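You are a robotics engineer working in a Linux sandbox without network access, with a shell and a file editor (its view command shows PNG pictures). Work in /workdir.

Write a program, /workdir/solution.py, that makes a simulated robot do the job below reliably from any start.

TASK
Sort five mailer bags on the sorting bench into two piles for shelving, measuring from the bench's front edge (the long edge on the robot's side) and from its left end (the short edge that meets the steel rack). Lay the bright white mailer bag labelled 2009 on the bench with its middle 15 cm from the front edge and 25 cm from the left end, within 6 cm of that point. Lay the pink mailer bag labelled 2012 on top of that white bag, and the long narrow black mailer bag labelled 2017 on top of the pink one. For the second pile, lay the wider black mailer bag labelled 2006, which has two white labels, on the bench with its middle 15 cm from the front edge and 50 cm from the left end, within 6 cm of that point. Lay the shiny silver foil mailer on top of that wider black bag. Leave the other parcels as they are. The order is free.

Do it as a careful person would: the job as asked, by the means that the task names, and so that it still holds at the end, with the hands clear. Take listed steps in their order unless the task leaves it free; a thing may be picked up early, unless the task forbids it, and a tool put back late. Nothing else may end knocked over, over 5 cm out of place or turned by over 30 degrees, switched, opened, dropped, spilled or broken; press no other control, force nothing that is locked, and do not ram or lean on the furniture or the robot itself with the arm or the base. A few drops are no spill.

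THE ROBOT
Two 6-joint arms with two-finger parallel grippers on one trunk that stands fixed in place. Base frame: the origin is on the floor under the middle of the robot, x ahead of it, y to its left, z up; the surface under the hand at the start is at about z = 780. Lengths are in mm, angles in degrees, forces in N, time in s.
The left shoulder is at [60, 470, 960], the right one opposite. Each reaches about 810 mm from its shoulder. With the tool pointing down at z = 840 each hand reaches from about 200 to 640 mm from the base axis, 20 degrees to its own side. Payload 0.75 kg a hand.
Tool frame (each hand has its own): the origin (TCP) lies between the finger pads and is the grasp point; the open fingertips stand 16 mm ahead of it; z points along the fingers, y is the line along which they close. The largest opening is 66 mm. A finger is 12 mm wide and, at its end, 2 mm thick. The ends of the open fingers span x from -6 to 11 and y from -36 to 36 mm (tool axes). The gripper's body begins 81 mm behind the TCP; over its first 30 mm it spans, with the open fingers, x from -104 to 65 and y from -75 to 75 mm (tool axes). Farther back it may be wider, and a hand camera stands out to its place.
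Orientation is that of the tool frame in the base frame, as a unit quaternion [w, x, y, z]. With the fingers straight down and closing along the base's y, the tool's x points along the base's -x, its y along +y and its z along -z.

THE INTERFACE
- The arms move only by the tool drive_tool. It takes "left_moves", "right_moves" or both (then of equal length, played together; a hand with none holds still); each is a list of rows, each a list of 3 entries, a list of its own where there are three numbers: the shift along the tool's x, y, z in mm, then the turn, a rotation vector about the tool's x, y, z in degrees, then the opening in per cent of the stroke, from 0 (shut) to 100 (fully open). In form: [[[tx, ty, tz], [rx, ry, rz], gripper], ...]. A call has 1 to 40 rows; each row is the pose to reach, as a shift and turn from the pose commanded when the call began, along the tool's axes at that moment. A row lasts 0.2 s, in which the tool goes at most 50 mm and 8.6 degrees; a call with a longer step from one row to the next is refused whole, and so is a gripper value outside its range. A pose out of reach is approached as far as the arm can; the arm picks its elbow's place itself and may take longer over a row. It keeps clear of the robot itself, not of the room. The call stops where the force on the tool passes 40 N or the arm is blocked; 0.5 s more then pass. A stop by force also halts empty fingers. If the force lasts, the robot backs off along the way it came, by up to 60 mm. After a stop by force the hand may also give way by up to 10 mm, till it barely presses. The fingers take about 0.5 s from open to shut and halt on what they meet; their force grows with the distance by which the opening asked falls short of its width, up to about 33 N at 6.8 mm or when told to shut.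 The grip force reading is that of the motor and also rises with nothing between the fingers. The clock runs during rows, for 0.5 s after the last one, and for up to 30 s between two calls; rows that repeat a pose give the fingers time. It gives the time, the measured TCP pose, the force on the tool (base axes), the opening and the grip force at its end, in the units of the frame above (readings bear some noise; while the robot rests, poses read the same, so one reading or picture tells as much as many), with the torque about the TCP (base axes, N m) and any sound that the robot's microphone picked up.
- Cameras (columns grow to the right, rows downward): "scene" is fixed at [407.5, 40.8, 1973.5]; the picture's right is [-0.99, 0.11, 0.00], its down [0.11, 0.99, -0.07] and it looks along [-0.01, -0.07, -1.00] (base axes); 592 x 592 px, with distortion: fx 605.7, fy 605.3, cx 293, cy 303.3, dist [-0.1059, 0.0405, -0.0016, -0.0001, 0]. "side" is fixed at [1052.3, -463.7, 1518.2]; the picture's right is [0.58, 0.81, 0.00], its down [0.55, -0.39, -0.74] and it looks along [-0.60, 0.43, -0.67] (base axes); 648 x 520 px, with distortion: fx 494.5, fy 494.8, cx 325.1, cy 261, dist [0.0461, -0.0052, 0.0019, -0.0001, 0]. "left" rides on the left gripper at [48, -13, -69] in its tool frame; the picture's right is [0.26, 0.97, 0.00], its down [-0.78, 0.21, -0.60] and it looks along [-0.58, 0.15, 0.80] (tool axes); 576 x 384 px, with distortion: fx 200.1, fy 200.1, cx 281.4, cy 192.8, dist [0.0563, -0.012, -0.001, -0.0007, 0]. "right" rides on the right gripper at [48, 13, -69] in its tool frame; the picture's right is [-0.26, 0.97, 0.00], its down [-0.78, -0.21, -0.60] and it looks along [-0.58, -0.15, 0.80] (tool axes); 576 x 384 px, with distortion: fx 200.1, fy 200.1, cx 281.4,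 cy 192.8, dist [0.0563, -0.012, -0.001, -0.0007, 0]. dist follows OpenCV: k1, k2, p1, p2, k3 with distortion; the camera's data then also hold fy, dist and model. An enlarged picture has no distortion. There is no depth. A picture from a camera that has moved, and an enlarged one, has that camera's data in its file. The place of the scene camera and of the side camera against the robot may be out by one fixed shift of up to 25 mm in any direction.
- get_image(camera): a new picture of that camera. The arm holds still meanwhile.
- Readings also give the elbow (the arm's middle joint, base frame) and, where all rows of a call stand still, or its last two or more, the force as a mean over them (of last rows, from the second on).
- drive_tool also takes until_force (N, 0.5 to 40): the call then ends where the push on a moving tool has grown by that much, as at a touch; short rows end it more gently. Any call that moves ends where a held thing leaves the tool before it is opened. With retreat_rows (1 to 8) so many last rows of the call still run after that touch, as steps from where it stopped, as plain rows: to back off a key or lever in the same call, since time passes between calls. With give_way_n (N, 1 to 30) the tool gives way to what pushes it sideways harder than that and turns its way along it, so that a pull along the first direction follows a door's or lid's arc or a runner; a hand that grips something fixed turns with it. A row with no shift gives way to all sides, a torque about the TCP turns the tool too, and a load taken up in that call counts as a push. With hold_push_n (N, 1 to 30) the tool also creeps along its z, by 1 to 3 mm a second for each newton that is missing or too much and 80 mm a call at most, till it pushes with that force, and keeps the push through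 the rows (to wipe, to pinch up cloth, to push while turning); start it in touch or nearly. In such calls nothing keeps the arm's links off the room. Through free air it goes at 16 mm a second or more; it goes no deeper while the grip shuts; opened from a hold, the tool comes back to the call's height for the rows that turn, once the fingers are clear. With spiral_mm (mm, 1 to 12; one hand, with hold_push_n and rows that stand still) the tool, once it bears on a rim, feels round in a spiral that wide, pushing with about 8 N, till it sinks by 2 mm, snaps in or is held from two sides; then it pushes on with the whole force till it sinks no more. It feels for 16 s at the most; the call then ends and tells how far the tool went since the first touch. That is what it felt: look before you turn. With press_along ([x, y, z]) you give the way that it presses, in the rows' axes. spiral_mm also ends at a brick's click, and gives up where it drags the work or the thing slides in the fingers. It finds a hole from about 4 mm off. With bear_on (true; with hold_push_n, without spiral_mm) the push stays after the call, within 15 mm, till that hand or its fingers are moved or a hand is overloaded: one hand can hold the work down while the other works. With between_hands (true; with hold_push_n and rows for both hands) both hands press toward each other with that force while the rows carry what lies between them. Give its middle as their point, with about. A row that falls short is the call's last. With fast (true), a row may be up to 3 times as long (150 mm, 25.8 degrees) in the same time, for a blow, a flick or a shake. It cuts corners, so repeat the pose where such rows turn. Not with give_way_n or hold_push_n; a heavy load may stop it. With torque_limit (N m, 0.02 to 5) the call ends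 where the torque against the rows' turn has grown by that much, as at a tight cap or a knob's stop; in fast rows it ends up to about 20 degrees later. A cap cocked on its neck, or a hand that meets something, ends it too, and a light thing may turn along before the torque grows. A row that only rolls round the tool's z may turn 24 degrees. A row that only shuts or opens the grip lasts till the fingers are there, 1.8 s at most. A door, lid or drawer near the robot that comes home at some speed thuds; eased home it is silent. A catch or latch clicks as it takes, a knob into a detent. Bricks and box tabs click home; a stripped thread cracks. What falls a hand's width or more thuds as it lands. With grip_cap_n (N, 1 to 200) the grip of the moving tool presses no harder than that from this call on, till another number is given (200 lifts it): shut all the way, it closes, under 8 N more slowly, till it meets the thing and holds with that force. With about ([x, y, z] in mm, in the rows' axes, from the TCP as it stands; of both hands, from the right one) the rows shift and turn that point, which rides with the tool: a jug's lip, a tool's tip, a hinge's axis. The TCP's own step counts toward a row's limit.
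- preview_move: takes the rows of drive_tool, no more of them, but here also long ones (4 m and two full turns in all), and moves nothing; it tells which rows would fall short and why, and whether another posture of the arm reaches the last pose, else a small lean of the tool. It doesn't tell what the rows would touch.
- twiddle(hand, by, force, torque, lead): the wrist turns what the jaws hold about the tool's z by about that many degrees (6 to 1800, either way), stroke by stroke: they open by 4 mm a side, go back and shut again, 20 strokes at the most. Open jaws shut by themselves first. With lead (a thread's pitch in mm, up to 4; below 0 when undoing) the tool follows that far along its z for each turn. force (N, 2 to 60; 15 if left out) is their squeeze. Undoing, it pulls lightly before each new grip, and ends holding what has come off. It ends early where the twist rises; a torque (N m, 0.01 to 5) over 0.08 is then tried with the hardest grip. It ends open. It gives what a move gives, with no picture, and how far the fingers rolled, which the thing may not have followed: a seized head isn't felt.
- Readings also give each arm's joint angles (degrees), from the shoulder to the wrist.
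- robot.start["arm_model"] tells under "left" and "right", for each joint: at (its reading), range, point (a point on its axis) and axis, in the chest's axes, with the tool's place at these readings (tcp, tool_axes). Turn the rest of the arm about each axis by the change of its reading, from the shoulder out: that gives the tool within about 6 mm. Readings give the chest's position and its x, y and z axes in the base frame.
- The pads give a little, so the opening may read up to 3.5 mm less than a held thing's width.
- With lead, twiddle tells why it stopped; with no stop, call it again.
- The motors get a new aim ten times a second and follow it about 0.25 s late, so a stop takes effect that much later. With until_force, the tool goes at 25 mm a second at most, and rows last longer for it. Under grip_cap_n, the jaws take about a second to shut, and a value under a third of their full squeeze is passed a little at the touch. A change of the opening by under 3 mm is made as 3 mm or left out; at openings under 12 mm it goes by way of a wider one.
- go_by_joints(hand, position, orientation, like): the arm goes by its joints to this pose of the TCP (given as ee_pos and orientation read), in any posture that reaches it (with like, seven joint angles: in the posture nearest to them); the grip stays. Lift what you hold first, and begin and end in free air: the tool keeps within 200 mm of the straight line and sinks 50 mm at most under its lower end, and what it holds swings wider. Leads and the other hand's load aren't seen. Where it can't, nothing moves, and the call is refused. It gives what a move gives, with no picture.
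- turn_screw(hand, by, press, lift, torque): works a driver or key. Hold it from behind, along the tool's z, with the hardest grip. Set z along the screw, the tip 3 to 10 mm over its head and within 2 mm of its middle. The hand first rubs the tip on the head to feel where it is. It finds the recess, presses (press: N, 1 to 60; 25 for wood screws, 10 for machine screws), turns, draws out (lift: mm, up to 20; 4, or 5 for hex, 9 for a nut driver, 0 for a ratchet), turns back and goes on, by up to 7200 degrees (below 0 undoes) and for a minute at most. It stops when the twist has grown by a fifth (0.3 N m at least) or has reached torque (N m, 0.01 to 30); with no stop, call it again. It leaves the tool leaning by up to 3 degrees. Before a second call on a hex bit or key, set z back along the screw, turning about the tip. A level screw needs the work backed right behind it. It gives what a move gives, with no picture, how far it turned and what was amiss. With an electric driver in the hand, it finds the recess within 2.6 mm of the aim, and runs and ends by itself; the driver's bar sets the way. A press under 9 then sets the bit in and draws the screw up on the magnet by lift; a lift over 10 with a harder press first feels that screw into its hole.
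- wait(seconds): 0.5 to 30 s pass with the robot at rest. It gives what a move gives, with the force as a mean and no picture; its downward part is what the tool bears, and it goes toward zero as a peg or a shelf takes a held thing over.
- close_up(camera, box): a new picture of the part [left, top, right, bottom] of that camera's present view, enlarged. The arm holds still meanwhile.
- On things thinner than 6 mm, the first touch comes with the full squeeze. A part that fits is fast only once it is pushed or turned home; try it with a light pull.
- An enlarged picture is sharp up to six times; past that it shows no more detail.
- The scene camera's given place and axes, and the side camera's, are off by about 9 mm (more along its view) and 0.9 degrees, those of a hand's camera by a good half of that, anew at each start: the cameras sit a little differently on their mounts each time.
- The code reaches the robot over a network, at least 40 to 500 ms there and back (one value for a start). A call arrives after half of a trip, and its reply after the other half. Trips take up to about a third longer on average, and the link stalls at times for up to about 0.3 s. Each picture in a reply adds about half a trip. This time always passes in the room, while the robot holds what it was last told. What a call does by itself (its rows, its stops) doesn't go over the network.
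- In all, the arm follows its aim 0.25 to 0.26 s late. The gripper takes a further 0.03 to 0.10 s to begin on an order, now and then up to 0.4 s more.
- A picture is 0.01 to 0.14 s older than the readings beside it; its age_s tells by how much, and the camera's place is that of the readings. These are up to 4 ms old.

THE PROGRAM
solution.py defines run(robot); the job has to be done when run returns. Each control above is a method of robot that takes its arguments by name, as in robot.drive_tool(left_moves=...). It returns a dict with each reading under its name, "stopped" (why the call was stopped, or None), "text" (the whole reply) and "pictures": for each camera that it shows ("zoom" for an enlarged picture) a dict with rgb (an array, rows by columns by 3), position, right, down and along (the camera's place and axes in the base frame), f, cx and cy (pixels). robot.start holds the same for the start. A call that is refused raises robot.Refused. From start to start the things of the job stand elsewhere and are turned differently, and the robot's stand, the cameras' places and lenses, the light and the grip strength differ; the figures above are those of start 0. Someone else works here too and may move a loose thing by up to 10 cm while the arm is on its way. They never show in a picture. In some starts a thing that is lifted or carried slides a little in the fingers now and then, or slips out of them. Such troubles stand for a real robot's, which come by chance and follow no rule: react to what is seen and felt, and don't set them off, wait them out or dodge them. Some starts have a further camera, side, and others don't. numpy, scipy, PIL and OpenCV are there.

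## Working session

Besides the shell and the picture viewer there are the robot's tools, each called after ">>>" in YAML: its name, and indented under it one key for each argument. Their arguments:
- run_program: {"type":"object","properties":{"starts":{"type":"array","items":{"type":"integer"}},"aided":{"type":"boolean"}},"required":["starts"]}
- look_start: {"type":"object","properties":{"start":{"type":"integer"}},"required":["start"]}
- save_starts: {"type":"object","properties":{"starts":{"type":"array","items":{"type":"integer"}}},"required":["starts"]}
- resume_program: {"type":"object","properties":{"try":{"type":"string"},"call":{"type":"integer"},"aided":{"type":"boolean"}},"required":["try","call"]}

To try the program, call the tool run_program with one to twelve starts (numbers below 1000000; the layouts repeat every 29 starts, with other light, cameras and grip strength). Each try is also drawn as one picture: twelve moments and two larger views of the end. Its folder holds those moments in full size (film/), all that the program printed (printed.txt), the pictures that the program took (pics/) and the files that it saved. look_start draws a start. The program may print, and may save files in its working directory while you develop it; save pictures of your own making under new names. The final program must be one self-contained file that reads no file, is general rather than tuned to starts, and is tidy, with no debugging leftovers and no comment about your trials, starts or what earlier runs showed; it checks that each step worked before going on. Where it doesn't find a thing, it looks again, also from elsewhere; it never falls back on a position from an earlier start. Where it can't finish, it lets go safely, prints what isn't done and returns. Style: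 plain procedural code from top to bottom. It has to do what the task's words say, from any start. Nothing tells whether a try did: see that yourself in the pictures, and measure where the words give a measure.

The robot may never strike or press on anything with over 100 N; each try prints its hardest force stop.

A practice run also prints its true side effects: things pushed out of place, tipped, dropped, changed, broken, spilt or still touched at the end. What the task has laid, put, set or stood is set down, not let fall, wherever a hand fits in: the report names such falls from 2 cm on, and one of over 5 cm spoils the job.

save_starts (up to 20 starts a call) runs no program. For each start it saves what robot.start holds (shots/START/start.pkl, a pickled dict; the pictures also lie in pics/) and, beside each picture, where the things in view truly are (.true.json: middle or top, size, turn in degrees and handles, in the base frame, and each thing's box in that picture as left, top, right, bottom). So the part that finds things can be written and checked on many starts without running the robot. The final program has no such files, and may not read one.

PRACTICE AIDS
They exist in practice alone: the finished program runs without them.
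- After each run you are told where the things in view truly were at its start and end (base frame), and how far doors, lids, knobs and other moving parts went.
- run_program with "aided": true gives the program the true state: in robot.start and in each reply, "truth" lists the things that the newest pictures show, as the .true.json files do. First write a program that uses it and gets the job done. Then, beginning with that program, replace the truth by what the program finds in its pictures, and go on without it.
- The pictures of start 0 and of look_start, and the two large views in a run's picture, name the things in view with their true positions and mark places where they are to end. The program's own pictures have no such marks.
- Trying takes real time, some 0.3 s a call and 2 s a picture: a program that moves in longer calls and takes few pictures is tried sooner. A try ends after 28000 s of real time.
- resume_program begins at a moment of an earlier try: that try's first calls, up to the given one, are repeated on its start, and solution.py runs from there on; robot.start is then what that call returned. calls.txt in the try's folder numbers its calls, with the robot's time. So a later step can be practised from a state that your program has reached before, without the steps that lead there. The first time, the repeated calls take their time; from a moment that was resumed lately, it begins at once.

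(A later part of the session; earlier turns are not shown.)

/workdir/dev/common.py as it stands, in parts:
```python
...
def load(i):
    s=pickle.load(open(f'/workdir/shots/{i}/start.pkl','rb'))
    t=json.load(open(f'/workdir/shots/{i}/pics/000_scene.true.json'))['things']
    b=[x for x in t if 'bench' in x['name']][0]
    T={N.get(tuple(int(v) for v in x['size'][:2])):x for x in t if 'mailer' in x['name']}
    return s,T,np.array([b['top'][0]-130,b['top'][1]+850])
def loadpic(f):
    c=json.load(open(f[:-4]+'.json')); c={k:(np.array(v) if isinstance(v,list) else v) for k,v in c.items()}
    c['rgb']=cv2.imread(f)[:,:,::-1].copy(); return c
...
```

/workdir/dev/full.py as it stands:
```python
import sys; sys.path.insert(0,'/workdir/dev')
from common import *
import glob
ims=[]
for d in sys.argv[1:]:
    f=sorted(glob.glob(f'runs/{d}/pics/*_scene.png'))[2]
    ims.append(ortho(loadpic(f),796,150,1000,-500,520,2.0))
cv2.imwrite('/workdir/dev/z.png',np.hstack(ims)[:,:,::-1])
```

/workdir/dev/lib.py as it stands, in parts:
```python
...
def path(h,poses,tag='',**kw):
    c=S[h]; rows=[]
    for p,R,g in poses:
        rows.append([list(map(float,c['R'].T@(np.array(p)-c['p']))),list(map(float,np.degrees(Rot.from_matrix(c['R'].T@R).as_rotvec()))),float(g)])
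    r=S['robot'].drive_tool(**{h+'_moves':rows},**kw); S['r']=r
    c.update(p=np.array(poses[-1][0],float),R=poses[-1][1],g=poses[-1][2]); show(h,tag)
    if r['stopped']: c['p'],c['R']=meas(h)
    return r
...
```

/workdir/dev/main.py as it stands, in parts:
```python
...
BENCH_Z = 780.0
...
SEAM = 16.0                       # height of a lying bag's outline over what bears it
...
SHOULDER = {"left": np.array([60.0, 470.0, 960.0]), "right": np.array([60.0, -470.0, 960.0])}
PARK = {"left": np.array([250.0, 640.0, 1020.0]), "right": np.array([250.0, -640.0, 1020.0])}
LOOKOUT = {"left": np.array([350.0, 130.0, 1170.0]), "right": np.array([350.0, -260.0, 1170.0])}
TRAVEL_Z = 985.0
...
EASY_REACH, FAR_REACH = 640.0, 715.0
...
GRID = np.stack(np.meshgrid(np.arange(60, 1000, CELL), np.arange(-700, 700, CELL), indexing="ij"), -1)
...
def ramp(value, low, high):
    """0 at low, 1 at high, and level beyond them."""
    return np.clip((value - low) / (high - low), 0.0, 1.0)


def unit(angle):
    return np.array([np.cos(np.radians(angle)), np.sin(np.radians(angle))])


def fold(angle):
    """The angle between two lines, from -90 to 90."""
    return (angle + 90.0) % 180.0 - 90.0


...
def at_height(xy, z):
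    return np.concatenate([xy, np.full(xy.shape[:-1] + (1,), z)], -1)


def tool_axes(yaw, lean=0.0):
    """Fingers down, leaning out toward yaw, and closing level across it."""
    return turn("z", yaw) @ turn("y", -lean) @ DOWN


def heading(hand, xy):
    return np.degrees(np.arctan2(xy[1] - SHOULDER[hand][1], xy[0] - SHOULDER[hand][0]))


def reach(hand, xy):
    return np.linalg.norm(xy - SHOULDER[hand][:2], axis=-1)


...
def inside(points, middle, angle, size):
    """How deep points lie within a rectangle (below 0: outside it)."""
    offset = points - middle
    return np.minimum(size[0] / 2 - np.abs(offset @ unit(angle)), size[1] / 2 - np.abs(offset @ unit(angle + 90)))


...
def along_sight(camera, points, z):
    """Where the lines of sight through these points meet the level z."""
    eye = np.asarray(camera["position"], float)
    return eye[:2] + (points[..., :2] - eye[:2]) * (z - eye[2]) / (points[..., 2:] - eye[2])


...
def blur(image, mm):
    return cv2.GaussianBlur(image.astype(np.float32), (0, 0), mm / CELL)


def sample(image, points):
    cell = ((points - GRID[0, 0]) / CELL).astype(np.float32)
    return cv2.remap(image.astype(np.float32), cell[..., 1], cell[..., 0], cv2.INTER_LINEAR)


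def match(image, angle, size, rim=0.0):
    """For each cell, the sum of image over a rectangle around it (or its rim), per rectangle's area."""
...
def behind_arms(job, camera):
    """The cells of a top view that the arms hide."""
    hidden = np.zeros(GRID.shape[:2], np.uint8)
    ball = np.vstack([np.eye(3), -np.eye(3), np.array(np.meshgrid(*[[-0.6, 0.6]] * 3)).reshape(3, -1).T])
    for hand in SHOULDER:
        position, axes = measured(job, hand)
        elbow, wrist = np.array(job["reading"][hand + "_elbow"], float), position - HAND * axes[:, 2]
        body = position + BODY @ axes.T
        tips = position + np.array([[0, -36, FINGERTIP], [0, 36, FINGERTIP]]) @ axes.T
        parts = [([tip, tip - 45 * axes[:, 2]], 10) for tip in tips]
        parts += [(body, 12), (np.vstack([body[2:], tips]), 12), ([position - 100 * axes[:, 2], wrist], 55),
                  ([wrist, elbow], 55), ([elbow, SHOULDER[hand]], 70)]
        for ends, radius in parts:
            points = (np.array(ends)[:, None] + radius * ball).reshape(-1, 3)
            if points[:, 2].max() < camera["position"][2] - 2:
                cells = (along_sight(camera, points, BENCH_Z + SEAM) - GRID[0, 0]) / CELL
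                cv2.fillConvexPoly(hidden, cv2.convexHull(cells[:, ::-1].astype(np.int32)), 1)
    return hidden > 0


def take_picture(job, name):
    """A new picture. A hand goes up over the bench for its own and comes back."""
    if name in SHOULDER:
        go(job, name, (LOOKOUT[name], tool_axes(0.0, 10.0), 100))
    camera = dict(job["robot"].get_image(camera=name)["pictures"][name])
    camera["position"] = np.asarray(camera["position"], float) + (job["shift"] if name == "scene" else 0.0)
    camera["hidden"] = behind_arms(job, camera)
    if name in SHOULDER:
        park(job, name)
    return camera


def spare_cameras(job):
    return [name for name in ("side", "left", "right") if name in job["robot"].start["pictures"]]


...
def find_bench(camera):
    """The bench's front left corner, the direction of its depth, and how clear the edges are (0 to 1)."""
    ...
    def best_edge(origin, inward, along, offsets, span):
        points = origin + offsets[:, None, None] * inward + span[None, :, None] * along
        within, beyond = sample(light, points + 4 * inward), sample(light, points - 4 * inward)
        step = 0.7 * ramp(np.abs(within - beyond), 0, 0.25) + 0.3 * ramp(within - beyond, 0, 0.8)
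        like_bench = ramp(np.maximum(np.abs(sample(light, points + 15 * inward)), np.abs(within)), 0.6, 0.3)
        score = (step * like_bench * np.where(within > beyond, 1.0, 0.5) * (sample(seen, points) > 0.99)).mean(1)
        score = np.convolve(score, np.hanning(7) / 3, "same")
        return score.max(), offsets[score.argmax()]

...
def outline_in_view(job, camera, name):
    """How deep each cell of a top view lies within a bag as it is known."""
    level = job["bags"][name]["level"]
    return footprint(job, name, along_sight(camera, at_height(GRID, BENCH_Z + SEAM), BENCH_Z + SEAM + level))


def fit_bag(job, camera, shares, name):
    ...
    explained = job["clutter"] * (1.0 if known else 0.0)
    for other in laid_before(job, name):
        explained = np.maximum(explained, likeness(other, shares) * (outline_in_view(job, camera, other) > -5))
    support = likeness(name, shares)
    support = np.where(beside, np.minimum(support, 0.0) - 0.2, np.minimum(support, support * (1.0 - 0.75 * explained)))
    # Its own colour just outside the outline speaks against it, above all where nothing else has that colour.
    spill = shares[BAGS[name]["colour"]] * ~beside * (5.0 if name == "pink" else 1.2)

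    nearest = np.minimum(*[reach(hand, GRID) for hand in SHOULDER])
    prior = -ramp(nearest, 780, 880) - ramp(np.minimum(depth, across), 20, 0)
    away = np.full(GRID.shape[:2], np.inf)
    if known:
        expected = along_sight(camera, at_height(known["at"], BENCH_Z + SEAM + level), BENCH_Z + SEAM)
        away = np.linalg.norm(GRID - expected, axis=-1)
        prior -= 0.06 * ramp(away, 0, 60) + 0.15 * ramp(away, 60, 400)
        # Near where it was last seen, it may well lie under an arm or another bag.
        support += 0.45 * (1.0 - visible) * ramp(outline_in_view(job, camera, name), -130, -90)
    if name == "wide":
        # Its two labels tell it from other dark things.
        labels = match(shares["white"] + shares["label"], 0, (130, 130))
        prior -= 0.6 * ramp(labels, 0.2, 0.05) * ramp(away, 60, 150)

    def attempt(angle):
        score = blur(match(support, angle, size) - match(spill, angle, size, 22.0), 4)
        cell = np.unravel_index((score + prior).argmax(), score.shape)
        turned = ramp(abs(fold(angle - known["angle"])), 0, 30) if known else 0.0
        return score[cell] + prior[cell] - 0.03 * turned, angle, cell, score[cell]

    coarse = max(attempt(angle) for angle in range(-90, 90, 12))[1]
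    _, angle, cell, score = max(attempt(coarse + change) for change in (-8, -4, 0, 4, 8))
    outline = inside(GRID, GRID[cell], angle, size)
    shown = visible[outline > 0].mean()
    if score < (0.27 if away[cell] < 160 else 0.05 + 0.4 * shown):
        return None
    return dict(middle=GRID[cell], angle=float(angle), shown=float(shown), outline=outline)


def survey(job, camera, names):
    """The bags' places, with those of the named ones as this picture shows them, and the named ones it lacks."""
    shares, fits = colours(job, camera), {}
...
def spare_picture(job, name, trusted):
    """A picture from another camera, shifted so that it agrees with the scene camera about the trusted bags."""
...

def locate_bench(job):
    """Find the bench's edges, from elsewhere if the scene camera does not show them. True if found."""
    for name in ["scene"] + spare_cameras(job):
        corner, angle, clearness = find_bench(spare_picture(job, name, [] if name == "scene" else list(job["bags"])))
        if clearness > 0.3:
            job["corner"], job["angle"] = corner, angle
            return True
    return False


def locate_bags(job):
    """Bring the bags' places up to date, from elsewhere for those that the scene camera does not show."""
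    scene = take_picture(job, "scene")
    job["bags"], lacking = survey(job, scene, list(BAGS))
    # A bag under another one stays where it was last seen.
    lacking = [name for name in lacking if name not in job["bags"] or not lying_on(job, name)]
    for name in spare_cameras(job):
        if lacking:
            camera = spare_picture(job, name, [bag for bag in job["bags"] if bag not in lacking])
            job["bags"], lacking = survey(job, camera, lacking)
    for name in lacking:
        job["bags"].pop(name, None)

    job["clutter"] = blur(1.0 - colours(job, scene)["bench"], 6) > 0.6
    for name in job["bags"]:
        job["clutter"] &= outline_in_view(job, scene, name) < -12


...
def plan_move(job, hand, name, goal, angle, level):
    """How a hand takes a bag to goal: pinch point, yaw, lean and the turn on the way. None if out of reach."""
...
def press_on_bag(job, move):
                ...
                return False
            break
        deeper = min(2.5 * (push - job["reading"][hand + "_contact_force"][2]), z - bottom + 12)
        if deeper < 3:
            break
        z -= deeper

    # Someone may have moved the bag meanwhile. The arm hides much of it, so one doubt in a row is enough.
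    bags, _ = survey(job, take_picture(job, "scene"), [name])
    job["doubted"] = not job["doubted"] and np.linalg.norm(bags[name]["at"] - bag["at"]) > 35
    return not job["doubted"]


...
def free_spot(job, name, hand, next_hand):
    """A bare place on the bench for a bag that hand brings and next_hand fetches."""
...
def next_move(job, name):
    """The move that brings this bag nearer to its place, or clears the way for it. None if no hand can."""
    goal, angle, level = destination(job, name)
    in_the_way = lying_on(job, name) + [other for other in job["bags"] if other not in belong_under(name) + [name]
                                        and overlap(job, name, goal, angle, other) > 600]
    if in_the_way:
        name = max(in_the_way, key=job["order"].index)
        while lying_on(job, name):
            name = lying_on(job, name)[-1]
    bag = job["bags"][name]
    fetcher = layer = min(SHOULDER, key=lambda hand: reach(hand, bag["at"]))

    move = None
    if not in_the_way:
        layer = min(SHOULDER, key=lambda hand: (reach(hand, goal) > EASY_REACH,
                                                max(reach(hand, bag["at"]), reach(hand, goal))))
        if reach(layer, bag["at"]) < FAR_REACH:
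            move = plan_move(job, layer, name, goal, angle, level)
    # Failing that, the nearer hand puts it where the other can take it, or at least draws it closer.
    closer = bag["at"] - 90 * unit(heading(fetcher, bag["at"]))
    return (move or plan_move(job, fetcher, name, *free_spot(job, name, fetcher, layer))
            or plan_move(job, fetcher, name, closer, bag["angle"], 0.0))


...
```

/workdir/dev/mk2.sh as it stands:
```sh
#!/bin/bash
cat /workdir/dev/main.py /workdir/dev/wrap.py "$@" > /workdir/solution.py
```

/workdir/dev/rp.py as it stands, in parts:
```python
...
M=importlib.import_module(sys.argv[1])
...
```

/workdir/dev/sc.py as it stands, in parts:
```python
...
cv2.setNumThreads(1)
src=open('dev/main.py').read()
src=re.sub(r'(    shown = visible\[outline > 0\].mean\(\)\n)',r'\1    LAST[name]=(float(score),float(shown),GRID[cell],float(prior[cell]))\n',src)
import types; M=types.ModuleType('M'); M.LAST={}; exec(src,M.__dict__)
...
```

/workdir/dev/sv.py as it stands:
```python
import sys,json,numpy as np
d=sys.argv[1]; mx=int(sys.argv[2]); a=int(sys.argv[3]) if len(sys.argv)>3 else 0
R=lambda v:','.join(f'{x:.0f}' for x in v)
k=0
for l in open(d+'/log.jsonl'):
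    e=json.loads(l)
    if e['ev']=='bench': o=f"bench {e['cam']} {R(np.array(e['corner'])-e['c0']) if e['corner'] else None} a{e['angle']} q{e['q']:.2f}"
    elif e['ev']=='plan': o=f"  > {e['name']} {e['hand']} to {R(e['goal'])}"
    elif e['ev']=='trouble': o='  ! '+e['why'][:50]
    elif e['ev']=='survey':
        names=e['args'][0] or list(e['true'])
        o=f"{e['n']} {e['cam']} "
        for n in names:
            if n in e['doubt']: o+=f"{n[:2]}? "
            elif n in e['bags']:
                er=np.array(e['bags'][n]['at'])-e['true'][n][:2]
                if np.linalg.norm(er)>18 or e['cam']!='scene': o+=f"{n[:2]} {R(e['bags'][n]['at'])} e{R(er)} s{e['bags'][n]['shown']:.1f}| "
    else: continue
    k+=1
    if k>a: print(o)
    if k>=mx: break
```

View /workdir/dev/z.png

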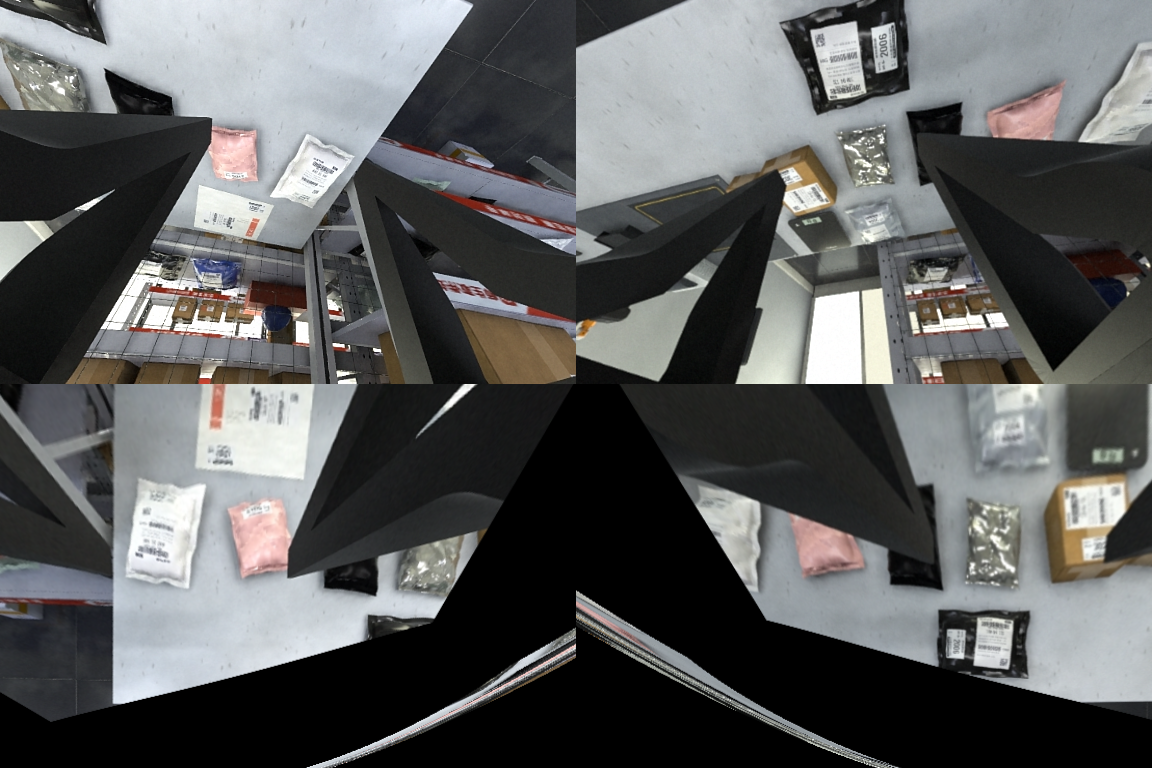

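```bash
cd /workdir && python3 - <<'E'
s=open('dev/main.py').read()
def rep(a,b):
    global s
    assert s.count(a)==1,a
    s=s.replace(a,b)
rep('''LOOKOUT = {"left": np.array([350.0, 130.0, 1170.0]), "right": np.array([350.0, -260.0, 1170.0])}''',
    '''LOOKOUT = {"left": np.array([250.0, 130.0, 1160.0]), "right": np.array([250.0, -170.0, 1160.0])}''')
rep('(LOOKOUT[name], tool_axes(0.0, 10.0), 100)','(LOOKOUT[name], tool_axes(0.0), 100)')
rep('''        parts = [([tip, tip - 45 * axes[:, 2]], 10) for tip in tips]
''','''        roots = position + np.array([[[x, y, -52] for x in (-12, 12)] for y in (-45, 45)]) @ axes.T
        parts = [([tip, *root], 9) for tip, root in zip(tips, roots)]
''')
old=s[s.index('    nearest = np.minimum(*[reach(hand, GRID) for hand in SHOULDER])\n'):s.index('    return dict(middle=GRID[cell]')]
new='''    nearest = np.minimum(*[reach(hand, GRID) for hand in SHOULDER])
    unlikely = ramp(nearest, 780, 880) + ramp(np.minimum(depth, across), 20, 0)
    if known:
        expected = along_sight(camera, at_height(known["at"], BENCH_Z + SEAM + level), BENCH_Z + SEAM)
        away = np.linalg.norm(GRID - expected, axis=-1)
        # Near where it was last seen, it may well lie under an arm or another bag.
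        support += 0.45 * (1.0 - visible) * ramp(outline_in_view(job, camera, name), -130, -90)
    else:
        away = np.full(GRID.shape[:2], np.inf)
        # Of two like things, the one within easy reach is the one to be sorted.
        unlikely += 0.3 * ramp(nearest, 680, 780)
    if name == "wide":
        # Its two labels tell it from other dark things.
        labels = match(shares["white"] + shares["label"], 0, (130, 130))
        unlikely += 0.6 * ramp(labels, 0.2, 0.05) * ramp(away, 60, 150)
    moved = 0.06 * ramp(away, 0, 60) + 0.15 * ramp(away, 60, 400)

    def attempt(angle):
        score = blur(match(support, angle, size) - match(spill, angle, size, 22.0), 4) - unlikely
        cell = np.unravel_index((score - moved).argmax(), score.shape)
        turned = 0.03 * ramp(abs(fold(angle - known["angle"])), 0, 30) if known else 0.0
        return score[cell] - moved[cell] - turned, angle, cell, score[cell]

    coarse = max(attempt(angle) for angle in range(-90, 90, 12))[1]
    _, angle, cell, score = max(attempt(coarse + change) for change in (-8, -4, 0, 4, 8))
    outline = inside(GRID, GRID[cell], angle, size)
    shown = visible[outline > 0].mean()
    # A bag is taken to be somewhere else only if some of it shows there.
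    if score < (0.27 if away[cell] < 160 else 0.2 + 0.25 * shown) or (away[cell] > 45 and shown < 0.15):
        return None
'''
s=s.replace(old,new)
rep('''    bags, _ = survey(job, take_picture(job, "scene"), [name])
    job["doubted"] = not job["doubted"] and np.linalg.norm(bags[name]["at"] - bag["at"]) > 35
''','''    bags, lacking = survey(job, take_picture(job, "scene"), [name])
    job["doubted"] = not job["doubted"] and (bool(lacking) or np.linalg.norm(bags[name]["at"] - bag["at"]) > 35)
''')
rep('''    closer = bag["at"] - 90 * unit(heading(fetcher, bag["at"]))
    return (move or plan_move(job, fetcher, name, *free_spot(job, name, fetcher, layer))
            or plan_move(job, fetcher, name, closer, bag["angle"], 0.0))
''','''    move = move or plan_move(job, fetcher, name, *free_spot(job, name, fetcher, layer))
    if not move and reach(fetcher, bag["at"]) > EASY_REACH:
        move = plan_move(job, fetcher, name, bag["at"] - 90 * unit(heading(fetcher, bag["at"])), bag["angle"], 0.0)
    return move
''')
rep('''        score = (step * like_bench * np.where(within > beyond, 1.0, 0.5) * (sample(seen, points) > 0.99)).mean(1)
''','''        shown = sample(seen, points) > 0.99
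        score = (step * like_bench * np.where(within > beyond, 1.0, 0.5) * shown).mean(1) / np.maximum(shown.mean(1), 0.5)
''')
open('dev/main.py','w').write(s)
E
cat > dev/bq.py <<'E'
import sys,json,glob; sys.path.insert(0,'/workdir/dev')
from common import *
from multiprocessing import Pool
cv2.setNumThreads(1)
import main as M, main_021 as O
def one(i):
    s,T,c0=load(i); job=dict(reading=s); c=dict(s['pictures']['scene']); c['position']=np.array(c['position'],float); c['hidden']=M.behind_arms(job,c)
    a=M.find_bench(c); b=O.find_bench(c)
    return i,a[2],b[2],np.linalg.norm(a[0]-c0),np.linalg.norm(a[0]-b[0])
if __name__=='__main__':
    with Pool(2) as p: R=p.map(one,list(range(40))+list(range(100,160)))
    R=np.array(R); np.set_printoptions(precision=2)
    print('q new',np.percentile(R[:,1],[0,5,50]),'old',np.percentile(R[:,2],[0,5,50]),'err',R[:,3].max(),'diff',R[:,4].max())
    print(R[np.argsort(R[:,1])[:6]])
E
time python3 dev/bq.py
```

```text
q new [0.33 0.43 0.68] old [0.16 0.37 0.56] err 42.93525631329082 diff 173.00000000000003
[[159.     0.33   0.16   2.83   0.  ]
 [127.     0.37   0.26   6.13 173.  ]
 [105.     0.38   0.19   9.94   0.  ]
 [  2.     0.41   0.37   9.85   0.  ]
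 [  3.     0.42   0.33  36.3    0.  ]
 [118.     0.43   0.41  16.28   0.  ]]
real	0m32.973s
user	0m59.844s
sys	0m2.056s
```

```bash
cd /workdir && cat > dev/bq2.py <<'E'
import sys,json,glob; sys.path.insert(0,'/workdir/dev')
from common import *
from multiprocessing import Pool
cv2.setNumThreads(1)
import main as M
def one(d):
    E=[json.loads(l) for l in open(d+'/log.jsonl')]
    S=[e for e in E if e['ev']=='survey']
    if not S or S[0]['before'] or not S[0].get('c0'): return None
    e=S[0]; job={'reading':{h+s:e['aim'][h][j] for h in M.SHOULDER for j,s in enumerate(['_ee_pos','_orientation','_elbow'])}}
    c=loadpic(sorted(glob.glob(d+'/pics/*_scene.png'))[1]); c['hidden']=M.behind_arms(job,c); a=M.find_bench(c)
    return round(a[2],2),d[5:],round(np.linalg.norm(a[0]-e['c0']))
if __name__=='__main__':
    with Pool(2) as p: R=[r for r in p.map(one,sorted(d for g in sys.argv[1].split(',') for d in glob.glob('runs/'+g))) if r]
    print(len(R),sorted(R)[:8],max(r[2] for r in R))
E
python3 dev/bq2.py '01[3-8]_*,021_*,023_*'; python3 dev/sc.py '016_*,017_*,021_*'; python3 dev/rp.py main '021_*' all
```

```text
45 [(np.float64(0.38), '021_start3', 36), (np.float64(0.4), '023_start2', 9), (np.float64(0.46), '016_start19', 11), (np.float64(0.46), '017_start17', 13), (np.float64(0.46), '017_start19', 11), (np.float64(0.46), '021_start19', 11), (np.float64(0.46), '023_start17', 13), (np.float64(0.47), '016_start133', 23)] 38
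True white 64 new [ 9.5 15.  23.3 23.3] old [ 9.5 15.  23.3 23.3] lack 0
True pink 38 new [10.1 22.2 27.  27. ] old [10.1 28.  45.7 46.1] lack 0
True wide 13 new [10.8 13.4 21.7 22.8] old [10.8 13.4 21.7 22.8] lack 0
False white 24 new [ 9.4 16.7 21.2 21.9] old [ 9.4 16.7 21.2 21.9] lack 0
False pink 50 new [10.  16.2 21.6 21.6] old [10.  16.2 21.6 21.6] lack 0
False long 88 new [ 9.5 20.6 28.2 28.2] old [ 9.5 20.6 28.2 28.2] lack 0
False wide 75 new [10.4 15.8 21.5 21.5] old [10.4 15.8 21.5 21.5] lack 0
False foil 88 new [11.4 19.7 20.  20. ] old [11.4 19.7 20.  20. ] lack 0
021_start7 027 long False [13. 25.] [13. 25.] False 1.0 25
021_start7 045 long False [13. 25.] [13. 25.] False 1.0 25
021_start7 064 long False [13. 25.] [13. 25.] False 1.0 25
021_start7 082 long False [13. 23.] [13. 23.] False 1.0 17
021_start8 101 pink True [ 11.3 -22.9] [  2.7 -46. ] False 0.45 32
021_start8 117 pink True [  1.9 -26.9] [  7.7 -44.3] False 0.18 28
021_start8 132 pink True [  1.9 -26.9] [  7.7 -44.3] False 0.18 28
021_start8 147 pink True [  1.9 -26.9] [  7.7 -44.3] False 0.18 28multiprocessing.pool.RemoteTraceback: 
"""
Traceback (most recent call last):
  File "/workdir/dev/sc.py", line 17, in one
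    B,lack=M.survey(job,c,list(M.BAGS)); L=dict(M.LAST); out=[]
           ~~~~~~~~^^^^^^^^^^^^^^^^^^^^
  File "<string>", line 465, in survey
  File "<string>", line 453, in fit_bag
NameError: name 'prior' is not defined. Did you mean: 'print'?
"""

The above exception was the direct cause of the following exception:

Traceback (most recent call last):
  File "/workdir/dev/sc.py", line 30, in <module>
    with Pool(2) as p: R=sum(p.map(one,ds,1),[])
                             ~~~~~^^^^^^^^^^
NameError: name 'prior' is not defined
```

```bash
cd /workdir && python3 - <<'E'
s=open('dev/main.py').read()
old=s[s.index('def locate_bench(job):'):s.index('def locate_bags(job):')]
new='''def locate_bench(job):
    """Find the bench's edges, also from elsewhere if the scene camera shows them poorly. True if found."""
    clearest = 0.2
    for name in ["scene"] + spare_cameras(job):
        corner, angle, clearness = find_bench(spare_picture(job, name, [] if name == "scene" else list(job["bags"])))
        if clearness > clearest:
            job["corner"], job["angle"], clearest = corner, angle, clearness
        if clearest > 0.3:
            break
    return "corner" in job


'''
s=s.replace(old,new)
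open('dev/main.py','w').write(s)
E
sed -i 's/float(prior\[cell\])/0.0/' dev/sc.py; python3 dev/sc.py '016_*,017_*,021_*'; python3 dev/full.py 021_start3 023_start2 021_start19
```

```text
white 34 lack 0 err 40.0 true score [62. 62. 73.] shown 1.0 false score [ 3. 34. 37.] with prior [ 3. 34. 37.] true w prior 62
pink 34 lack 0 err 35.0 true score [61. 65. 72.] shown 1.0 false score [-0.  0.  0.] with prior [-0.  0.  0.] true w prior 61
long 34 lack 0 err 30.0 true score [72. 72. 77.] shown 1.0 false score [ 6. 30. 32.] with prior [ 6. 30. 32.] true w prior 72
wide 34 lack 0 err 37.0 true score [53. 53. 62.] shown 1.0 false score [-5.  4.  9.] with prior [-5.  4.  9.] true w prior 53
foil 34 lack 0 err 34.0 true score [69. 69. 75.] shown 1.0 false score [ 4. 14. 14.] with prior [ 4. 14. 14.] true w prior 69
```

View /workdir/dev/z.png

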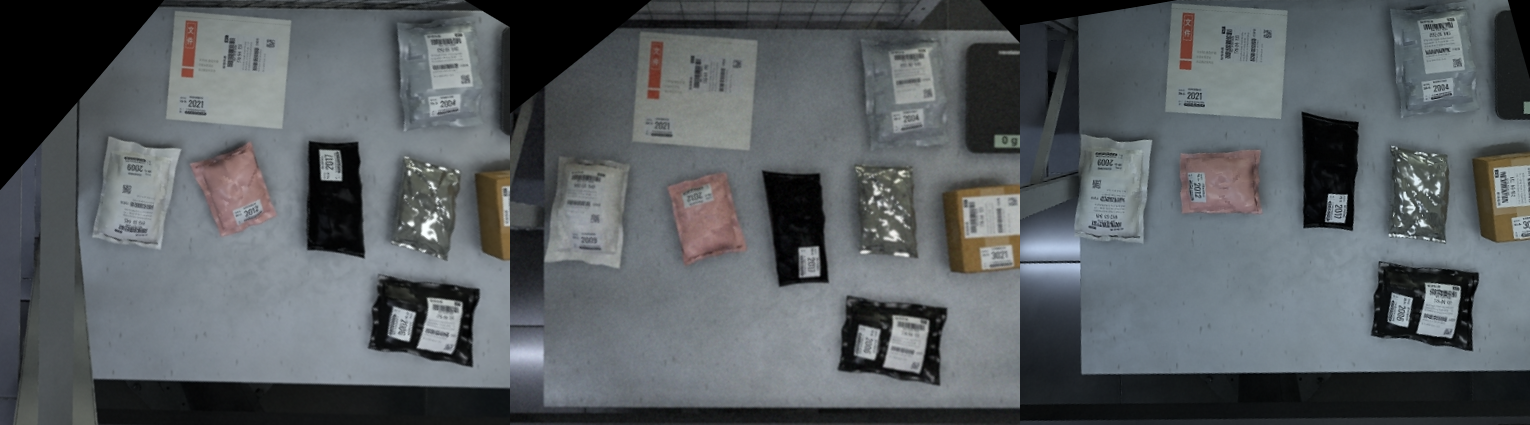

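```bash
cd /workdir && python3 - <<'E'
import json,glob,numpy as np
o=[]
for d in glob.glob('runs/01[6-8]_*')+glob.glob('runs/021_*'):
    B=[e for e in map(json.loads,open(d+'/log.jsonl')) if e['ev']=='bench']
    if len(B)>1 and B[1].get('c0'):
        e=B[1]; a=np.radians(e['angle']); u=np.array([np.cos(a),np.sin(a)]); v=np.array([np.sin(a),-np.cos(a)])
        er=[np.array(e['corner'])+150*u+k*v-(np.array(e['c0'])+[150,-k]) for k in (250,500)]
        o.append((round(max(np.linalg.norm(x) for x in er)),d[5:]))
print(sorted(o)[::-1][:8],np.median([x[0] for x in o]))
E
dev/mk2.sh dev/spoil.py
```

```text
[(34, '016_start147'), (33, '017_start147'), (21, '021_start7'), (21, '017_start7'), (19, '016_start11'), (18, '021_start24'), (18, '017_start24'), (18, '016_start24')] 13.0
```

>>> run_program:
  starts: [0,1,2,4,10,13,14,16]
  aided: true

```text
start 0: the program ran to its end; ended at 287 s after 137 calls; force stops 0; side effects: none; picture: runs/024_start0/film.png
truly, at the start (base frame, mm): mailer bag middle [625.0, 263.0, 807.0], turned 90.0 degrees; sorting bench front top [365.0, -450.0, 780.0], turned -90.0 degrees; mailer bag middle [618.0, 68.0, 800.0], turned -90.0 degrees; mailer bag middle [665.0, -131.0, 805.0], turned -179.0 degrees; mailer bag middle [379.0, -301.0, 803.0], turned 0.0 degrees; foil mailer middle [599.0, -306.0, 799.0], turned -10.0 degrees; parcel box middle [740.0, 680.0, 1179.0], turned -92.0 degrees
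truly, at the end (base frame, mm): mailer bag middle [391.0, 145.0, 795.0]; sorting bench front top [365.0, -450.0, 780.0], turned -90.0 degrees; mailer bag middle [392.0, 148.0, 829.0]; mailer bag middle [396.0, 140.0, 859.0]; mailer bag middle [393.0, -96.0, 796.0]; foil mailer middle [372.0, -91.0, 830.0]; parcel box middle [610.0, -615.0, 810.0], turned -94.0 degrees; parcel box middle [600.0, -475.0, 815.0], turned -84.0 degrees
truly, parts that move: flat kitchen scale tare button slides from 0 (shut) to 2 (open) mm: -0 at the start, -0 to -0 on the way, -0 at the end
Both piles are laid.
[pink] <side> <side> whL <side> piL ! <side> piL? <side> piL loR ! loL wiR foR | real 745 wh 8/z15 pi 3/z49 lo 9/z79 wi 9/z16 fo 22/z50

start 1: the program ran to its end; ended at 560 s after 249 calls; force stops 0; side effects: none; picture: runs/024_start1/film.png
truly, at the start (base frame, mm): mailer bag middle [622.0, 178.0, 807.0], turned -90.0 degrees; sorting bench front top [365.0, -550.0, 780.0], turned -90.0 degrees; mailer bag middle [635.0, -69.0, 800.0], turned -98.0 degrees; mailer bag middle [683.0, -242.0, 805.0], turned 1.0 degrees; mailer bag middle [379.0, -401.0, 803.0], turned 0.0 degrees; foil mailer middle [601.0, -390.0, 799.0], turned 0.0 degrees; parcel box middle [600.0, -575.0, 815.0], turned -84.0 degrees; parcel box middle [740.0, 580.0, 1179.0], turned -92.0 degrees
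truly, at the end (base frame, mm): mailer bag middle [391.0, 47.0, 795.0]; sorting bench front top [365.0, -550.0, 780.0], turned -90.0 degrees; mailer bag middle [372.0, 36.0, 835.0]; mailer bag middle [363.0, 26.0, 869.0]; mailer bag middle [386.0, -202.0, 795.0]; foil mailer middle [392.0, -206.0, 831.0]; parcel box middle [600.0, -575.0, 815.0], turned -84.0 degrees; parcel box middle [610.0, -715.0, 810.0], turned -94.0 degrees
truly, parts that move: flat kitchen scale tare button slides from 0 (shut) to 2 (open) mm: -0 at the start, -0 to -0 on the way, -0 at the end
Both piles are laid.
[long] <left> <left> whL? <left> whL <left> piR <left> loR <left> <right> loL <left> <right> loL <left> <right> loL <left> <right> loL fell short fell short <left> loR ! loR wiR foR | real 1197 wh 7/z15 pi 22/z55 lo 13/z89 wi 2/z15 fo 7/z51

start 2: the program ran to its end; ended at 288 s after 125 calls; force stops 0; side effects: none; picture: runs/024_start2/film.png
truly, at the start (base frame, mm): mailer bag middle [580.0, 355.0, 807.0], turned 93.0 degrees; sorting bench front top [315.0, -400.0, 780.0], turned -90.0 degrees; mailer bag middle [568.0, 118.0, 800.0], turned -90.0 degrees; mailer bag middle [553.0, -57.0, 805.0], turned -175.0 degrees; mailer bag middle [329.0, -251.0, 803.0], turned 0.0 degrees; foil mailer middle [585.0, -238.0, 799.0], turned -174.0 degrees; parcel box middle [690.0, 730.0, 1179.0], turned -92.0 degrees
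truly, at the end (base frame, mm): mailer bag middle [334.0, 181.0, 797.0]; sorting bench front top [315.0, -400.0, 780.0], turned -90.0 degrees; mailer bag middle [332.0, 190.0, 835.0]; mailer bag middle [337.0, 194.0, 867.0]; mailer bag middle [351.0, -47.0, 796.0]; foil mailer middle [356.0, -36.0, 831.0]; parcel box middle [560.0, -565.0, 810.0], turned -94.0 degrees; parcel box middle [550.0, -425.0, 815.0], turned -84.0 degrees
truly, parts that move: flat kitchen scale tare button slides from 0 (shut) to 2 (open) mm: -0 at the start, -0 to -0 on the way, -0 at the end
Both piles are laid.
[white] <side> whL piL loR loL wiR ! wiR foR | real 725 wh 19/z17 pi 9/z55 lo 6/z87 wi 16/z16 fo 12/z51

start 4: the program ran to its end; ended at 313 s after 142 calls; force stops 0; side effects: none; picture: runs/024_start4/film.png
truly, at the start (base frame, mm): mailer bag middle [622.0, 278.0, 807.0], turned -90.0 degrees; sorting bench front top [365.0, -450.0, 780.0], turned -90.0 degrees; mailer bag middle [610.0, 75.0, 800.0], turned -90.0 degrees; mailer bag middle [616.0, -124.0, 805.0], turned 0.0 degrees; mailer bag middle [411.0, -315.0, 803.0], turned 180.0 degrees; foil mailer middle [629.0, -270.0, 799.0], turned 177.0 degrees; parcel box middle [600.0, -475.0, 815.0], turned -84.0 degrees; parcel box middle [740.0, 680.0, 1179.0], turned -92.0 degrees
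truly, at the end (base frame, mm): mailer bag middle [388.0, 144.0, 796.0]; sorting bench front top [365.0, -450.0, 780.0], turned -90.0 degrees; mailer bag middle [391.0, 152.0, 833.0]; mailer bag middle [394.0, 151.0, 864.0]; mailer bag middle [397.0, -110.0, 795.0]; foil mailer middle [387.0, -95.0, 829.0]; parcel box middle [610.0, -615.0, 810.0], turned -94.0 degrees; parcel box middle [600.0, -475.0, 815.0], turned -84.0 degrees
truly, parts that move: flat kitchen scale tare button slides from 0 (shut) to 2 (open) mm: -0 at the start, -0 to -0 on the way, -0 at the end
Both piles are laid.
[foil] <left> <right> <left> whL <left> piL <left> loR <left> loL <left> wiR <left> foR | real 749 wh 7/z16 pi 9/z53 lo 3/z84 wi 16/z15 fo 18/z49

start 10: the program ran to its end; ended at 243 s after 118 calls; force stops 0; side effects: none; picture: runs/024_start10/film.png
truly, at the start (base frame, mm): mailer bag middle [622.0, 278.0, 807.0], turned -90.0 degrees; sorting bench front top [365.0, -450.0, 780.0], turned -90.0 degrees; mailer bag middle [618.0, 68.0, 800.0], turned -90.0 degrees; mailer bag middle [616.0, -124.0, 805.0], turned 0.0 degrees; mailer bag middle [379.0, -265.0, 803.0], turned 4.0 degrees; foil mailer middle [601.0, -290.0, 799.0], turned 0.0 degrees; parcel box middle [600.0, -475.0, 815.0], turned -84.0 degrees; parcel box middle [740.0, 680.0, 1179.0], turned -92.0 degrees
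truly, at the end (base frame, mm): mailer bag middle [371.0, 153.0, 796.0]; sorting bench front top [365.0, -450.0, 780.0], turned -90.0 degrees; mailer bag middle [370.0, 140.0, 831.0]; mailer bag middle [362.0, 146.0, 863.0]; mailer bag middle [351.0, -107.0, 796.0]; foil mailer middle [361.0, -105.0, 831.0]; parcel box middle [610.0, -615.0, 810.0], turned -94.0 degrees; parcel box middle [600.0, -475.0, 815.0], turned -84.0 degrees
truly, parts that move: flat kitchen scale tare button slides from 0 (shut) to 2 (open) mm: -0 at the start, -0 to -0 on the way, -0 at the end
Both piles are laid.
[end] <left> <left> whL piL loR loL wiR foR | real 617 wh 14/z16 pi 13/z51 lo 10/z83 wi 35/z16 fo 10/z51

start 13: the program ran to its end; ended at 519 s after 199 calls; force stops 0; side effects: none; picture: runs/024_start13/film.png
truly, at the start (base frame, mm): mailer bag middle [622.0, 278.0, 807.0], turned -90.0 degrees; sorting bench front top [365.0, -450.0, 780.0], turned -90.0 degrees; mailer bag middle [608.0, 76.0, 800.0], turned 87.0 degrees; mailer bag middle [613.0, -140.0, 805.0], turned 175.0 degrees; mailer bag middle [379.0, -301.0, 803.0], turned 0.0 degrees; foil mailer middle [601.0, -290.0, 799.0], turned 0.0 degrees; parcel box middle [740.0, 680.0, 1179.0], turned -92.0 degrees
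truly, at the end (base frame, mm): mailer bag middle [372.0, 148.0, 795.0]; sorting bench front top [365.0, -450.0, 780.0], turned -90.0 degrees; mailer bag middle [388.0, 141.0, 832.0]; mailer bag middle [391.0, 139.0, 863.0]; mailer bag middle [398.0, -103.0, 795.0]; foil mailer middle [399.0, -113.0, 830.0]; parcel box middle [610.0, -615.0, 810.0], turned -94.0 degrees; parcel box middle [600.0, -475.0, 815.0], turned -84.0 degrees
truly, parts that move: flat kitchen scale tare button slides from 0 (shut) to 2 (open) mm: -0 at the start, -0 to -0 on the way, -0 at the end
Both piles are laid.
[wide] <left> <left> whL <left> piL <left> loR loL foR <left> wiR? <left> wiR <left> wiR? <left> wiR wiR foR | real 1262 wh 13/z15 pi 17/z52 lo 4/z83 wi 13/z15 fo 10/z50

start 14: the program ran to its end; ended at 256 s after 117 calls; force stops 0; side effects: none; picture: runs/024_start14/film.png
truly, at the start (base frame, mm): mailer bag middle [553.0, 329.0, 807.0], turned -81.0 degrees; sorting bench front top [315.0, -400.0, 780.0], turned -90.0 degrees; mailer bag middle [577.0, 117.0, 800.0], turned 83.0 degrees; mailer bag middle [552.0, -59.0, 805.0], turned 6.0 degrees; mailer bag middle [329.0, -251.0, 803.0], turned 0.0 degrees; foil mailer middle [551.0, -240.0, 799.0], turned 0.0 degrees; parcel box middle [550.0, -425.0, 815.0], turned -84.0 degrees
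truly, at the end (base frame, mm): mailer bag middle [334.0, 193.0, 796.0]; sorting bench front top [315.0, -400.0, 780.0], turned -90.0 degrees; mailer bag middle [350.0, 208.0, 829.0]; mailer bag middle [348.0, 200.0, 864.0]; mailer bag middle [341.0, -60.0, 795.0]; foil mailer middle [345.0, -70.0, 831.0]; parcel box middle [560.0, -565.0, 810.0], turned -94.0 degrees; parcel box middle [550.0, -425.0, 815.0], turned -84.0 degrees
Both piles are laid.
[foil] <side> <side> whL <side> piL <side> loR <side> loL <side> wiR <side> foR | real 658 wh 7/z16 pi 22/z49 lo 8/z84 wi 12/z15 fo 11/z51

start 16: the program ran to its end; ended at 321 s after 134 calls; force stops 0; side effects: none; picture: runs/024_start16/film.png
truly, at the start (base frame, mm): mailer bag middle [572.0, 278.0, 807.0], turned -90.0 degrees; sorting bench front top [315.0, -450.0, 780.0], turned -90.0 degrees; mailer bag middle [568.0, 68.0, 800.0], turned -90.0 degrees; mailer bag middle [583.0, -126.0, 805.0], turned -172.0 degrees; mailer bag middle [329.0, -301.0, 803.0], turned 0.0 degrees; foil mailer middle [562.0, -282.0, 799.0], turned 1.0 degrees; parcel box middle [690.0, 680.0, 1179.0], turned -92.0 degrees
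truly, at the end (base frame, mm): mailer bag middle [329.0, 140.0, 796.0]; sorting bench front top [315.0, -450.0, 780.0], turned -90.0 degrees; mailer bag middle [327.0, 138.0, 830.0]; mailer bag middle [324.0, 140.0, 864.0]; mailer bag middle [332.0, -102.0, 795.0]; foil mailer middle [321.0, -94.0, 829.0]; parcel box middle [560.0, -615.0, 810.0], turned -94.0 degrees; parcel box middle [550.0, -475.0, 815.0], turned -84.0 degrees
truly, parts that move: flat kitchen scale tare button slides from 0 (shut) to 2 (open) mm: -0 at the start, -0 to -0 on the way, -0 at the end
Both piles are laid.
[pink] <left> <left> whL <left> piL? <left> piL loR loL wiR foR | real 799 wh 12/z16 pi 3/z50 lo 4/z84 wi 4/z15 fo 14/z49
```

```bash
cd /workdir && python3 dev/sv.py runs/024_start1 200 | grep -v '^[0-9]* scene $' | sed -n '18,60p' | cut -c1-130 | grep -v 'wh .*pi '; python3 - <<'E'
import json,glob,numpy as np
for d in ['runs/017_start147','runs/021_start7','runs/017_start24']:
    for e in map(json.loads,open(d+'/log.jsonl')):
        if e['ev']=='bench': print(d,np.round(np.array(e['corner'])-e['c0']),e['angle'],round(e['q'],2))
        if e['ev']=='cal': print(e)
E
python3 dev/lg.py runs/017_start147 0 30 s | cut -c1-200; tail -1 runs/017_start147/printed.txt
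```

```text
75 scene lo? 
79 left lo 531,-220 e-152,22 s0.4| 
  > long right to 381,41
83 scene lo 540,-250 e-143,-8 s0.0| 
94 scene lo? 
98 left lo? 
102 right lo 552,161 e-131,403 s0.3| 
  > long left to 370,44
106 scene lo 540,173 e-143,415 s0.0| 
117 scene lo? 
121 left lo? 
125 right lo 552,161 e-131,403 s0.3| 
  > long left to 367,38
129 scene lo 543,173 e-140,415 s0.0| 
140 scene lo? 
144 left lo? 
148 right lo 555,161 e-128,403 s0.3| 
  > long left to 367,38
152 scene lo 546,173 e-137,415 s0.0| 
163 scene lo? 
167 left lo? 
171 right lo 549,161 e-134,403 s0.3| 
  > long left to 364,38
175 scene lo 540,173 e-143,415 s0.0| 
  ! fell short
  ! fell short
187 scene lo? 
191 left lo 555,-283 e-128,-41 s0.6| 
  > long right to 364,38
195 scene lo 537,-309 e-148,-78 s0.0| 
  ! stopped in row 22 (right hand): the held thing lef
  > long right to 364,35
  > wide right to 386,-201
runs/017_start147 [-29.  24.] 1.5 0.45
{'ev': 'cal', 'hand': 'left', 'spot': [375.0, 86.0], 'offset': [21.94, -0.94]}
{'ev': 'cal', 'hand': 'right', 'spot': [312.0, -31.0], 'offset': [8.0, 8.38]}
runs/017_start147 [-14.  28.] 1.5 0.45
runs/021_start7 [-24.  -8.] 0.5 0.51
{'ev': 'cal', 'hand': 'left', 'spot': [384.0, 74.0], 'offset': [42.21, 35.26]}
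{'ev': 'cal', 'hand': 'right', 'spot': [318.0, -40.0], 'offset': [25.28, 8.17]}
runs/021_start7 [10. 14.] 0.5 0.49
runs/017_start24 [  6. -12.] 0.5 0.62
{'ev': 'cal', 'hand': 'left', 'spot': [384.0, 71.0], 'offset': [-8.91, -6.74]}
{'ev': 'cal', 'hand': 'right', 'spot': [375.0, 11.0], 'offset': [0.95, -4.74]}
runs/017_start24 [  2. -18.] 0.5 0.62
6 t8 wh 570,383 a-6 l0 e-10,28 z27 0.00/1.0|pi 564,137 a14 l0 e-4,19 z20 0.00/1.0|lo 546,-49 a6 l0 e-7,8 z25 0.00/1.0|wi 318,-253 a-94 l0 e-11,-2 z23 0.00/1.0|fo 588,-235 a2 l0 e3,3 z19 0.00/1.0|
cal left [375.0, 86.0] [21.94, -0.94]
cal right [312.0, -31.0] [8.0, 8.38]
22 t42 wh 585,386 a-6 l0 e5,31 z27 0.00/1.0|pi 579,143 a14 l0 e11,25 z20 0.00/1.0|lo 561,-46 a6 l0 e8,11 z25 0.00/1.0|wi 333,-250 a-94 l0 e4,1 z23 0.00/1.0|fo 603,-232 a2 l0 e18,6 z19 0.00/1.0|
25 t53 wh 585,386 a-6 l0 e4,33 z19 0.00/0.1|
whL piL loR loL wiR foR | real 893 wh 4/z16 pi 16/z53 lo 6/z85 wi 28/z16 fo 7/z52
```

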